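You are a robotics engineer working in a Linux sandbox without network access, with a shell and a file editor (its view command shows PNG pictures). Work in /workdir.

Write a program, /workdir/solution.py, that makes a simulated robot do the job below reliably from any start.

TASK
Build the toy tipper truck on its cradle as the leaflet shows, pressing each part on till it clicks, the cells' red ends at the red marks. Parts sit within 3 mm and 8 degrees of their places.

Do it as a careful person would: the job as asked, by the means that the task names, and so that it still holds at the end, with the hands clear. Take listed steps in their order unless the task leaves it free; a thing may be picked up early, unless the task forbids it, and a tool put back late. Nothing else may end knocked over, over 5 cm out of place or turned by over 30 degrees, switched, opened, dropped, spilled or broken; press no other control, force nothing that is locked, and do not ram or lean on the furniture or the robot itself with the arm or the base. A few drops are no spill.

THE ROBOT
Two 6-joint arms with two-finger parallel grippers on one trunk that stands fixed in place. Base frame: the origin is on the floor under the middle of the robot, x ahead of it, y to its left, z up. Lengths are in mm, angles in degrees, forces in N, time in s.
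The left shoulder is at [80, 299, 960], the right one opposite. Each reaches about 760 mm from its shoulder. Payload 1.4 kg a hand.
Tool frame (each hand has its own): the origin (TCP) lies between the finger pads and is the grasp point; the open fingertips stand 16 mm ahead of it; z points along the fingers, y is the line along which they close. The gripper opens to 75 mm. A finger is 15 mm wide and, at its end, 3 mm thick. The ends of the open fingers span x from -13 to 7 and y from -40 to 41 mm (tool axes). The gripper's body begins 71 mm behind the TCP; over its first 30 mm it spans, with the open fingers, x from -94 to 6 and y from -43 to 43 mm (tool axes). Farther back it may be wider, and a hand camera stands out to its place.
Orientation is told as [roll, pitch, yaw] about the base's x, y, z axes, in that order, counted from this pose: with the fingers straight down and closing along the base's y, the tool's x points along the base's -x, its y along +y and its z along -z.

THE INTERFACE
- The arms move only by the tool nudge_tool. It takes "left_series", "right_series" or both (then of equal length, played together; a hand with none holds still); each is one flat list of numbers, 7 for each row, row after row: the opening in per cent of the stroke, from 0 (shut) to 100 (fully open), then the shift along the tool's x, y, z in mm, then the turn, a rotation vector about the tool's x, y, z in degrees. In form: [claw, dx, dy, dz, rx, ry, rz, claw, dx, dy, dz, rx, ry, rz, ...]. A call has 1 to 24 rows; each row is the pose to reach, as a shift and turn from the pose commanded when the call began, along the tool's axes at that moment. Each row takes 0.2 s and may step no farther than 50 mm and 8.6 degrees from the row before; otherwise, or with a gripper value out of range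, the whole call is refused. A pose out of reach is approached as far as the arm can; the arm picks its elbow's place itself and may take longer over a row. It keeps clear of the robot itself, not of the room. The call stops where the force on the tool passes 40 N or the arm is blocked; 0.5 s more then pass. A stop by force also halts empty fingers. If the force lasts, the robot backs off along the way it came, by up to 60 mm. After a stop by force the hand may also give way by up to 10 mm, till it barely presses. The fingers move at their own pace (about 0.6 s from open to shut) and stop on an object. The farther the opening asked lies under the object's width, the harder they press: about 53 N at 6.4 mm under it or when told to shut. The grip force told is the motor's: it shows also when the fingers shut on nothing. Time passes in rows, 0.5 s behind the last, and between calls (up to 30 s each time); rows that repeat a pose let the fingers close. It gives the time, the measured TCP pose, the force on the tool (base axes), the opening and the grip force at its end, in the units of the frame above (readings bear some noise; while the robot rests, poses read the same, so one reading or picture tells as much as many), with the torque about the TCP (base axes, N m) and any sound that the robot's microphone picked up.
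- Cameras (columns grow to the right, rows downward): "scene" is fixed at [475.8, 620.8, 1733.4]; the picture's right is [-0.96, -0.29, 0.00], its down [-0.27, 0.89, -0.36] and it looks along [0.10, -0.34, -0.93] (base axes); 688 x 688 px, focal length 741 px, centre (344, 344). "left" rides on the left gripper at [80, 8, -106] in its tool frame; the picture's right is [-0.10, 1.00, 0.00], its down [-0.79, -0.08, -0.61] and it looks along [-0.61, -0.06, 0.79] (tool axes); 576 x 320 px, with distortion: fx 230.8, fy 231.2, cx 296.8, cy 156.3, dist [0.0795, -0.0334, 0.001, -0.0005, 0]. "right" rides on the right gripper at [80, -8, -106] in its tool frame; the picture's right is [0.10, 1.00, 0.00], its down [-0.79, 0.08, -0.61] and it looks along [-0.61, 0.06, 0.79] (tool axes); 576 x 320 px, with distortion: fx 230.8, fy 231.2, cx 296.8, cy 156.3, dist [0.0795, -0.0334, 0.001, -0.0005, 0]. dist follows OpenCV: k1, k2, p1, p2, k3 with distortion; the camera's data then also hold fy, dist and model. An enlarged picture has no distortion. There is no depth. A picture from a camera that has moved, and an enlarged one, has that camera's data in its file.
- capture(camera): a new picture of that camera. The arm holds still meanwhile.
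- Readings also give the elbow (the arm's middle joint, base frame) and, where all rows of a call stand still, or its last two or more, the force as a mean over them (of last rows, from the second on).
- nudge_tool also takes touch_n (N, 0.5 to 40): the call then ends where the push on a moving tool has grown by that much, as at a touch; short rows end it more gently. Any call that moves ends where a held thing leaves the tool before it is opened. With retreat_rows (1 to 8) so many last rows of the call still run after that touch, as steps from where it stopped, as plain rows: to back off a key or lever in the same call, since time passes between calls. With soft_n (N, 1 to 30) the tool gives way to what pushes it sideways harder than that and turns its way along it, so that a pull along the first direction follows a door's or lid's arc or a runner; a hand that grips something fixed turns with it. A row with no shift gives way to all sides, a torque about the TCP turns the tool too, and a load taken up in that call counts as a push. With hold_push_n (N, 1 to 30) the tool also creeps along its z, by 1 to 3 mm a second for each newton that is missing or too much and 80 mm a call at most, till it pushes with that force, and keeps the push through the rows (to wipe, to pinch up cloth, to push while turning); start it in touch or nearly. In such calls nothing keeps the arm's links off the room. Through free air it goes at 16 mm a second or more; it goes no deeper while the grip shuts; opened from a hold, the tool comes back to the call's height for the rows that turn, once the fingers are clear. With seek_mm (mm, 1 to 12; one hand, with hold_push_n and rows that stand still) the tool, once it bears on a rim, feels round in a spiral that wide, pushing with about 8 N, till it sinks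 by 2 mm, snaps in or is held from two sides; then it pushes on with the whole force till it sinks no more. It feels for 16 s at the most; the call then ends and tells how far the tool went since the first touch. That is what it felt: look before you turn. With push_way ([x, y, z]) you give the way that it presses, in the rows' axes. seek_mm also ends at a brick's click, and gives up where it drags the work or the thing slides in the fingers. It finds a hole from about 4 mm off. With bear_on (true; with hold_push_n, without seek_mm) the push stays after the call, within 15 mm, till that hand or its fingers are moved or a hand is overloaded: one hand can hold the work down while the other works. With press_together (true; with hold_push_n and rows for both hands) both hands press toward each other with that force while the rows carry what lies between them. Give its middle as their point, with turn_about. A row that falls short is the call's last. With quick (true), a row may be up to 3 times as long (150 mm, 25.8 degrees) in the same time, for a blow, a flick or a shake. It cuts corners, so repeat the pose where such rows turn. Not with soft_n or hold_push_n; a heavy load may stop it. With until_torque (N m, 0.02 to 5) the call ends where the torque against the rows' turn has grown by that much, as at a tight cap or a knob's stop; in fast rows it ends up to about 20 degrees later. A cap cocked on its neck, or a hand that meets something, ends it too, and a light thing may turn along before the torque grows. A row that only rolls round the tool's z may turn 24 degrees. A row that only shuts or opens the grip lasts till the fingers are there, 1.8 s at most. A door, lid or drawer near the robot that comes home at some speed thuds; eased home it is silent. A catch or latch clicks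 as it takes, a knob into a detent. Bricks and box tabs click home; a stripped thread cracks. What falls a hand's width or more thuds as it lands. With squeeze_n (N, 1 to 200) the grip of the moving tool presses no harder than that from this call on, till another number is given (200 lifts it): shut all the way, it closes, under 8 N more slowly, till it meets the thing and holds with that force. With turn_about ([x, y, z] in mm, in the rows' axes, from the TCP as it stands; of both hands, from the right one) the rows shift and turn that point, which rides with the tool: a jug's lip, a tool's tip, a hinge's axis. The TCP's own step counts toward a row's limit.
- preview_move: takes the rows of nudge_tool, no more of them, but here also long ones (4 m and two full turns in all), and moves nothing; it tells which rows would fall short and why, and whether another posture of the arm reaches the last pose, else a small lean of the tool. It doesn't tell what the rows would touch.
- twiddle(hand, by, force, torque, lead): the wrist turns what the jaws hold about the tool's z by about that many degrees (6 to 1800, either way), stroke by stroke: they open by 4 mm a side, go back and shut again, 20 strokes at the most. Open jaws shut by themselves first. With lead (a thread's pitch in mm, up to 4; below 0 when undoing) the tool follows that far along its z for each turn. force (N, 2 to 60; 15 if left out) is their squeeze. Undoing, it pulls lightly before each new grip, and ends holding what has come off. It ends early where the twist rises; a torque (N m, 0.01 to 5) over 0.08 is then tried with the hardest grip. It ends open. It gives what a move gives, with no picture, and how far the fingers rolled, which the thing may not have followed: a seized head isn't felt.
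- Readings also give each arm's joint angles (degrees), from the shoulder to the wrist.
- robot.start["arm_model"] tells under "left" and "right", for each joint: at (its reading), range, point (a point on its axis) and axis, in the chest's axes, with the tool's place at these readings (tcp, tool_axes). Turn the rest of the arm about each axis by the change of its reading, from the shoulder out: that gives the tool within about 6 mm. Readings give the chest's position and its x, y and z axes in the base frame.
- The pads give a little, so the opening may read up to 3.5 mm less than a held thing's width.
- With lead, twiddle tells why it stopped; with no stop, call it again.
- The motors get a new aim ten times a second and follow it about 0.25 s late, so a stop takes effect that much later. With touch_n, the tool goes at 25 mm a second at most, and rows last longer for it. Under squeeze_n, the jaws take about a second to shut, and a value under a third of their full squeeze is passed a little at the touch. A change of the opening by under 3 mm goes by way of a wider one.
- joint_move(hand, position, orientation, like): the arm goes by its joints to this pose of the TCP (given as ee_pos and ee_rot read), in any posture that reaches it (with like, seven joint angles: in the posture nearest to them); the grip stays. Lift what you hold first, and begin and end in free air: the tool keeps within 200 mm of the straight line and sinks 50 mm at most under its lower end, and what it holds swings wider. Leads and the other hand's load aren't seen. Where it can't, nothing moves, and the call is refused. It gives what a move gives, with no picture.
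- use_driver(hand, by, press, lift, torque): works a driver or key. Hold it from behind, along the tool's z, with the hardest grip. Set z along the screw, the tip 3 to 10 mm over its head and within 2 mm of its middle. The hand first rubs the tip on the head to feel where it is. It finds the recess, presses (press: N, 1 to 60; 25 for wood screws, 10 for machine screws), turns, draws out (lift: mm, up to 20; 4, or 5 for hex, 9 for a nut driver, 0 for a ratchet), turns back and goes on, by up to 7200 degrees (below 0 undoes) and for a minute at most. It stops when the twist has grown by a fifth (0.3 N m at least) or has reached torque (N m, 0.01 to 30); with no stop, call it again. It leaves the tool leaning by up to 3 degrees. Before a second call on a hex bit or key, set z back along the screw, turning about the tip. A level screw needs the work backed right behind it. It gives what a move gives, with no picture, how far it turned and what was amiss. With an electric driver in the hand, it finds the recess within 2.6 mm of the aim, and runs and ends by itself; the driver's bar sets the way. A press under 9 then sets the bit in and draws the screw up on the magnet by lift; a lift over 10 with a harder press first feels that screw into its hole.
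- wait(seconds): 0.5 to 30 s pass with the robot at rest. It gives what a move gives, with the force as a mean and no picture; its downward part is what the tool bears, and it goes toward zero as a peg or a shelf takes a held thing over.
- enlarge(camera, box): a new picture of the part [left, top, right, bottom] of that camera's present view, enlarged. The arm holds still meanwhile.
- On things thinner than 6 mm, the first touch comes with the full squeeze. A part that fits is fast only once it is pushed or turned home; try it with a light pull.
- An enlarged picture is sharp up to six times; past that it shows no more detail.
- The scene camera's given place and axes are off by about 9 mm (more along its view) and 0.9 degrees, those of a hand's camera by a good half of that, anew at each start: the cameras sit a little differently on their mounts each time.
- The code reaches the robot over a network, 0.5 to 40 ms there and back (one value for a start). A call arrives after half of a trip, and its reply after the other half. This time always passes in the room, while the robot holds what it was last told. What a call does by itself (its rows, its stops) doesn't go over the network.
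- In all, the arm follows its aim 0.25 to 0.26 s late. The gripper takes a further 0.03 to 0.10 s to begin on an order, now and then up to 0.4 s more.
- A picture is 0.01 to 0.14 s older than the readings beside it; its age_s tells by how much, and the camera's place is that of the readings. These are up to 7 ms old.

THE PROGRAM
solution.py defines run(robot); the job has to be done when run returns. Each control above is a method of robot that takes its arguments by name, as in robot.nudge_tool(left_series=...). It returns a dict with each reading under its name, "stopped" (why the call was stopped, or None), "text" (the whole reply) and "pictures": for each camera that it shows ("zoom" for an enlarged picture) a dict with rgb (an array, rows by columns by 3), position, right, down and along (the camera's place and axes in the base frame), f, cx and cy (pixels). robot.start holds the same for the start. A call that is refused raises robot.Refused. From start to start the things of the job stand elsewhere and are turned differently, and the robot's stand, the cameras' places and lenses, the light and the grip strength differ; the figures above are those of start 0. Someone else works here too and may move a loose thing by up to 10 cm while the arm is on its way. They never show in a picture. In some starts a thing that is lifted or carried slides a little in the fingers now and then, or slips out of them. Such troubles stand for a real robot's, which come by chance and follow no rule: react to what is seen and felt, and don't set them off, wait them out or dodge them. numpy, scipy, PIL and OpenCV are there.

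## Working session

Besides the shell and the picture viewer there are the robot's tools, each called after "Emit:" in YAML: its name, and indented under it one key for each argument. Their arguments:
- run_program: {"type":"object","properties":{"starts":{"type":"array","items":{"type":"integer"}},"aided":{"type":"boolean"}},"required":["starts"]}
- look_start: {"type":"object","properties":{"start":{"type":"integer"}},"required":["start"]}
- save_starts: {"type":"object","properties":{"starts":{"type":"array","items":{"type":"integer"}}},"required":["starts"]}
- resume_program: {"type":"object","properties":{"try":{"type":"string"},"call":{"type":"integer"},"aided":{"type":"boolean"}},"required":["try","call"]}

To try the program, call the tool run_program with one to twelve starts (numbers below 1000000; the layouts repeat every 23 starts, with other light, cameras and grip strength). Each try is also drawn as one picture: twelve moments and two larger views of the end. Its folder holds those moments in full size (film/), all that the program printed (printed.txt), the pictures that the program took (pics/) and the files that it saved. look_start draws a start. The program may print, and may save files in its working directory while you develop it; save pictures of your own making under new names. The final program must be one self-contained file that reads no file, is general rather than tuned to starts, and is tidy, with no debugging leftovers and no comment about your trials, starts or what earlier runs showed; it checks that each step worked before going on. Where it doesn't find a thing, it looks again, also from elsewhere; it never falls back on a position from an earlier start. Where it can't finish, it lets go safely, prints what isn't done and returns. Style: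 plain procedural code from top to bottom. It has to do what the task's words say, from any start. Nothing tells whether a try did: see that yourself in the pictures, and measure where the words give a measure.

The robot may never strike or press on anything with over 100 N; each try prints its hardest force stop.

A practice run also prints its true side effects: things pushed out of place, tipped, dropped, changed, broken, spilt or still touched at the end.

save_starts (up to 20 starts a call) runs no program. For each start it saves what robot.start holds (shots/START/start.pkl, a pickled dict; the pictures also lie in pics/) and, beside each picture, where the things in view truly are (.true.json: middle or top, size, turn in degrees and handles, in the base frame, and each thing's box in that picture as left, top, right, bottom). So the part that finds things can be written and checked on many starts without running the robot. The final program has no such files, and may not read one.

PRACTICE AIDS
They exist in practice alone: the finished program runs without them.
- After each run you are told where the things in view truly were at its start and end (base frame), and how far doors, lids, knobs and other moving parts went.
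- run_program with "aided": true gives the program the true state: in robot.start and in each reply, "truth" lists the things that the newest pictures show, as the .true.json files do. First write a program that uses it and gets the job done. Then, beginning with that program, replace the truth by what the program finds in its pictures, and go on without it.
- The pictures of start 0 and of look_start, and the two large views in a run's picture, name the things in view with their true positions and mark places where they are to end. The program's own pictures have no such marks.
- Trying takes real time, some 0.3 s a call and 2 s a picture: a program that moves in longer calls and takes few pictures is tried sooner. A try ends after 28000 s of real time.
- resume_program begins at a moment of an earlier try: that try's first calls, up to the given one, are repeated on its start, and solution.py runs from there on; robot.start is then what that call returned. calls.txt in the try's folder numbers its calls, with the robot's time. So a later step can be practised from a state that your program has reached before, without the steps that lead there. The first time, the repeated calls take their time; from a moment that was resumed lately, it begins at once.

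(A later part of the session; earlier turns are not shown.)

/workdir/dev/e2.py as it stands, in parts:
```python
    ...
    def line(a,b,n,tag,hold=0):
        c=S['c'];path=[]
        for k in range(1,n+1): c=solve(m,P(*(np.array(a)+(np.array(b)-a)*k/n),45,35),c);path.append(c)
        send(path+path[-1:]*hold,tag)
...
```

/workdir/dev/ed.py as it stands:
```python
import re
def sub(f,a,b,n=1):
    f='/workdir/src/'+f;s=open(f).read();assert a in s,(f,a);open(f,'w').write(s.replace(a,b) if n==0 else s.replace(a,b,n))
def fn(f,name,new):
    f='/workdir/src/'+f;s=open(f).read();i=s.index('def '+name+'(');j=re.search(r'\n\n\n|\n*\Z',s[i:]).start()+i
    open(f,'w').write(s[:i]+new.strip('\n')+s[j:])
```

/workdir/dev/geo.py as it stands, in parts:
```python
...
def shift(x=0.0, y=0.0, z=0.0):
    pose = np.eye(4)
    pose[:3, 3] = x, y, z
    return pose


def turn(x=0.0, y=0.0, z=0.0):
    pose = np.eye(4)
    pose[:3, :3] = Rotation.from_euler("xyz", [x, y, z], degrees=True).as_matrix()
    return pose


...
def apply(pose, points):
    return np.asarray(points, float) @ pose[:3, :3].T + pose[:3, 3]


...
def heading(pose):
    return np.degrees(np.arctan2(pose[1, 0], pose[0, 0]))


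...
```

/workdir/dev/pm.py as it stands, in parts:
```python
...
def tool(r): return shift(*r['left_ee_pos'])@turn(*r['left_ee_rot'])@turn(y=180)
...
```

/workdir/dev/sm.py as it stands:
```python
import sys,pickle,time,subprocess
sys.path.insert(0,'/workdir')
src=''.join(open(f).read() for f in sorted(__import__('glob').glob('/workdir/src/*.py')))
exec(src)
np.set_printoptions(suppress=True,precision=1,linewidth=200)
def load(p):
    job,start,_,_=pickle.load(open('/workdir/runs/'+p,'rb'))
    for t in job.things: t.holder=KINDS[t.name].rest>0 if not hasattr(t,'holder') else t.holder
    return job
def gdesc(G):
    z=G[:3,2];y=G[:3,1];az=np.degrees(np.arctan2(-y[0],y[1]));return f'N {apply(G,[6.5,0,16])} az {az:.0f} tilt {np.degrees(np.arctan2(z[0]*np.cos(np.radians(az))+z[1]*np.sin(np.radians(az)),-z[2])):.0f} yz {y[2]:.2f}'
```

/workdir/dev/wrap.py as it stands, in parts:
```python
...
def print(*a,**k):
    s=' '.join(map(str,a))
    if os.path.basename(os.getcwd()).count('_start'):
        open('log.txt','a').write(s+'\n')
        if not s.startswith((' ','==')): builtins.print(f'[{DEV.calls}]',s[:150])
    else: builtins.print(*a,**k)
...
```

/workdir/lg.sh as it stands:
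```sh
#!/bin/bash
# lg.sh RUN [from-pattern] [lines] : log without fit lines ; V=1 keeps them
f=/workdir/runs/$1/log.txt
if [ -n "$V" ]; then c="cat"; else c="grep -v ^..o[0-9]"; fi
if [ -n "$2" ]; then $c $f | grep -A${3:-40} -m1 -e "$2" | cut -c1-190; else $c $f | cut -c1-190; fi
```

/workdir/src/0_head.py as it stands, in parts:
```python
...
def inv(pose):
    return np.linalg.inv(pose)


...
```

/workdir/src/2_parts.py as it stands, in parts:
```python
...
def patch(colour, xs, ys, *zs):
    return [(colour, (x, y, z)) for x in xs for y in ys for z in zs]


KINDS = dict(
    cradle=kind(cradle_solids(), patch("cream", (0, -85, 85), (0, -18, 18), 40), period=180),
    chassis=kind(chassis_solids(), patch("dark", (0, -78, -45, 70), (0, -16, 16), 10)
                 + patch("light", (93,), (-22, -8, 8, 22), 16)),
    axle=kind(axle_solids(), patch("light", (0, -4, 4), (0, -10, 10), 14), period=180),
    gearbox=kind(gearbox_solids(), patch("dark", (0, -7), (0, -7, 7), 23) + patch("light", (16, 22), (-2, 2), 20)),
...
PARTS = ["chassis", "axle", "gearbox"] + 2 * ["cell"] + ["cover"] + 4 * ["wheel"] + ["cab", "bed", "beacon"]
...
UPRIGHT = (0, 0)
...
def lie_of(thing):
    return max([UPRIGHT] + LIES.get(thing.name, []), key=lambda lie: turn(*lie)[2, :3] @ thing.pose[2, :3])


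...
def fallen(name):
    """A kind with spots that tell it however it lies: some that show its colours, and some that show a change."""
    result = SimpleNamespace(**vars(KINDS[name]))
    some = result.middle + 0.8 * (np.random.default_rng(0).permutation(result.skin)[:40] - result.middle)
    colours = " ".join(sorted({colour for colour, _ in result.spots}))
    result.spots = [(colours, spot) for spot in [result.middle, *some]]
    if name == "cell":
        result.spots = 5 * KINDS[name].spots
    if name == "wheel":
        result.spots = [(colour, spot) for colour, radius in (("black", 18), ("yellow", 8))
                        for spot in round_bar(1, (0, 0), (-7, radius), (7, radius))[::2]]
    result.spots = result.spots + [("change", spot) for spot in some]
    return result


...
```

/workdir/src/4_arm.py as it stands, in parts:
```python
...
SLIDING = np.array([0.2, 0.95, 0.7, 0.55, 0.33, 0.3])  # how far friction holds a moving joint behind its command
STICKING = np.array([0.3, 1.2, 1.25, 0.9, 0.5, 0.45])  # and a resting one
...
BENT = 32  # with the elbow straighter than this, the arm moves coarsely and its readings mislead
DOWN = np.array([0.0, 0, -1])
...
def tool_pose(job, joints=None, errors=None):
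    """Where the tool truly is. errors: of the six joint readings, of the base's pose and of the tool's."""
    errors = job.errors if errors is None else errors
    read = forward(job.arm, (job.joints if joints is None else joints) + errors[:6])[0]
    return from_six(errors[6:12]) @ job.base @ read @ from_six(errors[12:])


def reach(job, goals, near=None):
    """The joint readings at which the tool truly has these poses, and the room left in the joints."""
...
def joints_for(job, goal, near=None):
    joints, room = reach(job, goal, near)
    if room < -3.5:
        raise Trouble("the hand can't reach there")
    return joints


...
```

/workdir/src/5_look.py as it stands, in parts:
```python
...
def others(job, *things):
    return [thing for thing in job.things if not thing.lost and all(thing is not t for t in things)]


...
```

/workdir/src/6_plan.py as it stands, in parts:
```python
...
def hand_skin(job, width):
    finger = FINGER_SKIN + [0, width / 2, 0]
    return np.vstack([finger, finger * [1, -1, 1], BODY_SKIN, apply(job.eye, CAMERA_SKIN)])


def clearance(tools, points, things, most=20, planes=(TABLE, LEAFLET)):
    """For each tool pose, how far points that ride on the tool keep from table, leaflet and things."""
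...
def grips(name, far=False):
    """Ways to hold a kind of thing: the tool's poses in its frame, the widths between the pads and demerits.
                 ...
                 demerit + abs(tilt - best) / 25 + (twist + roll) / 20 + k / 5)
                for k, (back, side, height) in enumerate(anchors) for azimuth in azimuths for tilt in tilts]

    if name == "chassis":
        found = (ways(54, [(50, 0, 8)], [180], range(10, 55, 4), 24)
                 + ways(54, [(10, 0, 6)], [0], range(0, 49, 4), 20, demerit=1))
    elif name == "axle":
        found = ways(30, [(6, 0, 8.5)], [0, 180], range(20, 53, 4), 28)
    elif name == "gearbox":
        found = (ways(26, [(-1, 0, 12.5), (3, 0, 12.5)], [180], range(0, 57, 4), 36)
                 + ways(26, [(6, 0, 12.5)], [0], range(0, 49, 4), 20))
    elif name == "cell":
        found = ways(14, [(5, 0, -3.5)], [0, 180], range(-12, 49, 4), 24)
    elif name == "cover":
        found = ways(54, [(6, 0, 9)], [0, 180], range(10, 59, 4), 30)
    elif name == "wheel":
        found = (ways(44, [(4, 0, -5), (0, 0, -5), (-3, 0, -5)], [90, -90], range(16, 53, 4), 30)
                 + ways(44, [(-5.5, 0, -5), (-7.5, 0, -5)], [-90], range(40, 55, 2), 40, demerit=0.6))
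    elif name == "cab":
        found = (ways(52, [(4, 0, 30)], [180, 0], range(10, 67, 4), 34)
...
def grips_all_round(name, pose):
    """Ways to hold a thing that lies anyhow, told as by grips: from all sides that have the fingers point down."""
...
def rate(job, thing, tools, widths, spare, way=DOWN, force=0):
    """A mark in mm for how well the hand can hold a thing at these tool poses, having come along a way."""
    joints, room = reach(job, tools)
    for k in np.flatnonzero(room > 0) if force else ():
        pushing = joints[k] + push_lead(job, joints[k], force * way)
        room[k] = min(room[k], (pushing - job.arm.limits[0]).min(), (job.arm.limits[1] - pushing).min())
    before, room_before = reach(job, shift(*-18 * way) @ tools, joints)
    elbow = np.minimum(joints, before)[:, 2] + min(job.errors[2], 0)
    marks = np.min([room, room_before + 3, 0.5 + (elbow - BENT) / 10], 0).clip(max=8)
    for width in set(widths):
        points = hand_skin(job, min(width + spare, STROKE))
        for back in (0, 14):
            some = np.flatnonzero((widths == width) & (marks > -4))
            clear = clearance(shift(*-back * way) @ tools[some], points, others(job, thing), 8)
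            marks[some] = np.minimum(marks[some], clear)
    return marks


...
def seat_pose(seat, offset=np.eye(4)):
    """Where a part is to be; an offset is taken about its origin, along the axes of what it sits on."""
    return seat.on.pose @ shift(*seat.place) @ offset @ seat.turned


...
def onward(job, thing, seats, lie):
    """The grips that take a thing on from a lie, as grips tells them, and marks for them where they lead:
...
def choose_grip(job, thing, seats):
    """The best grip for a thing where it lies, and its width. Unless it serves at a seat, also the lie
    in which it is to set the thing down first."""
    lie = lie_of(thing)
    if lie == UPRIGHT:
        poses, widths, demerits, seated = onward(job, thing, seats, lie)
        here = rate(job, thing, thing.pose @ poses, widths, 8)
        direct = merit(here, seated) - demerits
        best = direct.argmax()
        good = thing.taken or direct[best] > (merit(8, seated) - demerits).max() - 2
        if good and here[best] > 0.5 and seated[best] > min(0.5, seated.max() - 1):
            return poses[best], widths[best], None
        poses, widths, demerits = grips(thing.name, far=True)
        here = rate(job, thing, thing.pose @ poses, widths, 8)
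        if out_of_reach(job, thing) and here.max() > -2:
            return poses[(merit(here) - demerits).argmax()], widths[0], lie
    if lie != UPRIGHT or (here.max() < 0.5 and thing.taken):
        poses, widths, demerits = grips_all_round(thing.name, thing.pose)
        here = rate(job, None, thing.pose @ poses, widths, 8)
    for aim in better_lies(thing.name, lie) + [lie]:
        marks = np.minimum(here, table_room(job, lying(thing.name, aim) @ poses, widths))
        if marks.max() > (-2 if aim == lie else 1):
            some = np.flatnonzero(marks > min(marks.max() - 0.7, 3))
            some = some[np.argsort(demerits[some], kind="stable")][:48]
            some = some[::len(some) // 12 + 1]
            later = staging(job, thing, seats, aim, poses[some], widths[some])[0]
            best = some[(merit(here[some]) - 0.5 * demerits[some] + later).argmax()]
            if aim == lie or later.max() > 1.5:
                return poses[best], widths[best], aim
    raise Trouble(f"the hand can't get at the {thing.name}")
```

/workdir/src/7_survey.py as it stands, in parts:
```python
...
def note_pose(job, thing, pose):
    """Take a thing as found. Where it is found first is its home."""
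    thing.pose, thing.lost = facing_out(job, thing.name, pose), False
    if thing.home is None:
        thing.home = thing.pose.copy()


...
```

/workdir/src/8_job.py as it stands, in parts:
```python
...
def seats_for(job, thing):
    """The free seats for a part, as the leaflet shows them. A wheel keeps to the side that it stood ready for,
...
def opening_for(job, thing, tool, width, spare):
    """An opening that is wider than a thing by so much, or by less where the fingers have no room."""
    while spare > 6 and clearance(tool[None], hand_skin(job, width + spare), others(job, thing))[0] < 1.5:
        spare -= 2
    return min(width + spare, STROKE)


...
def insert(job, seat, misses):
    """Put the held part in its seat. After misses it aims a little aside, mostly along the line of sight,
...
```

Emit:
run_program:
  starts: [11,34]

```text
start 11: the program ran to its end; ended at 210 s after 127 calls; force stops 0; side effects: none; picture: runs/040_start11/film.png
truly, at the start (base frame, mm): truck chassis middle [559.0, 248.0, 765.0], turned -137.0 degrees; drive gearbox middle [529.0, 358.0, 759.0], turned -68.0 degrees; front axle middle [452.0, 273.0, 755.0], turned -62.0 degrees; truck wheel middle [439.0, 73.0, 776.0], turned -135.0 degrees; truck wheel middle [382.0, 17.0, 776.0], turned -135.0 degrees; truck wheel middle [482.0, 30.0, 776.0], turned -135.0 degrees; truck wheel middle [425.0, -26.0, 776.0], turned -135.0 degrees; pen cell middle [365.0, 169.0, 761.0], turned -135.0 degrees; pen cell middle [393.0, 142.0, 761.0], turned -135.0 degrees; battery cover middle [635.0, 415.0, 758.0], turned -110.0 degrees; truck cab middle [686.0, 348.0, 776.0], turned -127.0 degrees; roof beacon middle [758.0, 440.0, 756.0], turned -139.0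 degrees; tipper bed middle [763.0, 314.0, 769.0], turned -132.0 degrees
truly, at the end (base frame, mm): truck chassis middle [598.0, 175.0, 805.0], turned -135.0 degrees; drive gearbox middle [529.0, 358.0, 759.0], turned -68.0 degrees; front axle middle [452.0, 273.0, 755.0], turned -62.0 degrees; truck wheel middle [439.0, 73.0, 776.0], turned -135.0 degrees; truck wheel middle [382.0, 17.0, 776.0], turned -135.0 degrees; truck wheel middle [482.0, 30.0, 776.0], turned -135.0 degrees; truck wheel middle [425.0, -26.0, 776.0], turned -135.0 degrees; pen cell middle [365.0, 169.0, 761.0], turned -135.0 degrees; pen cell middle [393.0, 142.0, 761.0], turned -135.0 degrees; battery cover middle [617.0, 424.0, 758.0], turned -113.0 degrees; truck cab middle [553.0, 248.0, 776.0], turned 173.0 degrees; roof beacon middle [758.0, 440.0, 756.0], turned -139.0 degrees; tipper bed middle [763.0, 314.0, 769.0], turned -132.0 degrees
[98] cover the cover isn't where it was
[121] cab the cab left the fingers
[127] Not fitted: axle, gearbox, cell, cell, cover, wheel, wheel, wheel, wheel, cab, bed, beacon

start 34: the program ran to its end; ended at 218 s after 133 calls; force stops 0; side effects: none; picture: runs/040_start34/film.png
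truly, at the start (base frame, mm): truck chassis middle [559.0, 248.0, 765.0], turned -137.0 degrees; drive gearbox middle [529.0, 358.0, 759.0], turned -68.0 degrees; front axle middle [452.0, 273.0, 755.0], turned -62.0 degrees; truck wheel middle [439.0, 73.0, 776.0], turned -135.0 degrees; truck wheel middle [382.0, 17.0, 776.0], turned -135.0 degrees; truck wheel middle [482.0, 30.0, 776.0], turned -135.0 degrees; truck wheel middle [425.0, -26.0, 776.0], turned -135.0 degrees; pen cell middle [365.0, 169.0, 761.0], turned -135.0 degrees; pen cell middle [393.0, 142.0, 761.0], turned -135.0 degrees; battery cover middle [635.0, 415.0, 758.0], turned -110.0 degrees; truck cab middle [686.0, 348.0, 776.0], turned -127.0 degrees; roof beacon middle [758.0, 440.0, 756.0], turned -139.0 degrees; tipper bed middle [763.0, 314.0, 769.0], turned -132.0 degrees
truly, at the end (base frame, mm): truck chassis middle [598.0, 175.0, 805.0], turned -135.0 degrees; drive gearbox middle [529.0, 358.0, 759.0], turned -68.0 degrees; front axle middle [452.0, 273.0, 755.0], turned -62.0 degrees; truck wheel middle [439.0, 73.0, 776.0], turned -135.0 degrees; truck wheel middle [382.0, 17.0, 776.0], turned -135.0 degrees; truck wheel middle [482.0, 30.0, 776.0], turned -135.0 degrees; truck wheel middle [425.0, -26.0, 776.0], turned -135.0 degrees; pen cell middle [365.0, 169.0, 761.0], turned -135.0 degrees; pen cell middle [393.0, 142.0, 761.0], turned -135.0 degrees; battery cover middle [556.0, 249.0, 758.0], turned 177.0 degrees; truck cab middle [637.0, 416.0, 776.0], turned -171.0 degrees; roof beacon middle [758.0, 440.0, 756.0], turned -139.0 degrees; tipper bed middle [763.0, 314.0, 769.0], turned -132.0 degrees
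[133] Not fitted: axle, gearbox, cell, cell, cover, wheel, wheel, wheel, wheel, cab, bed, beacon
```

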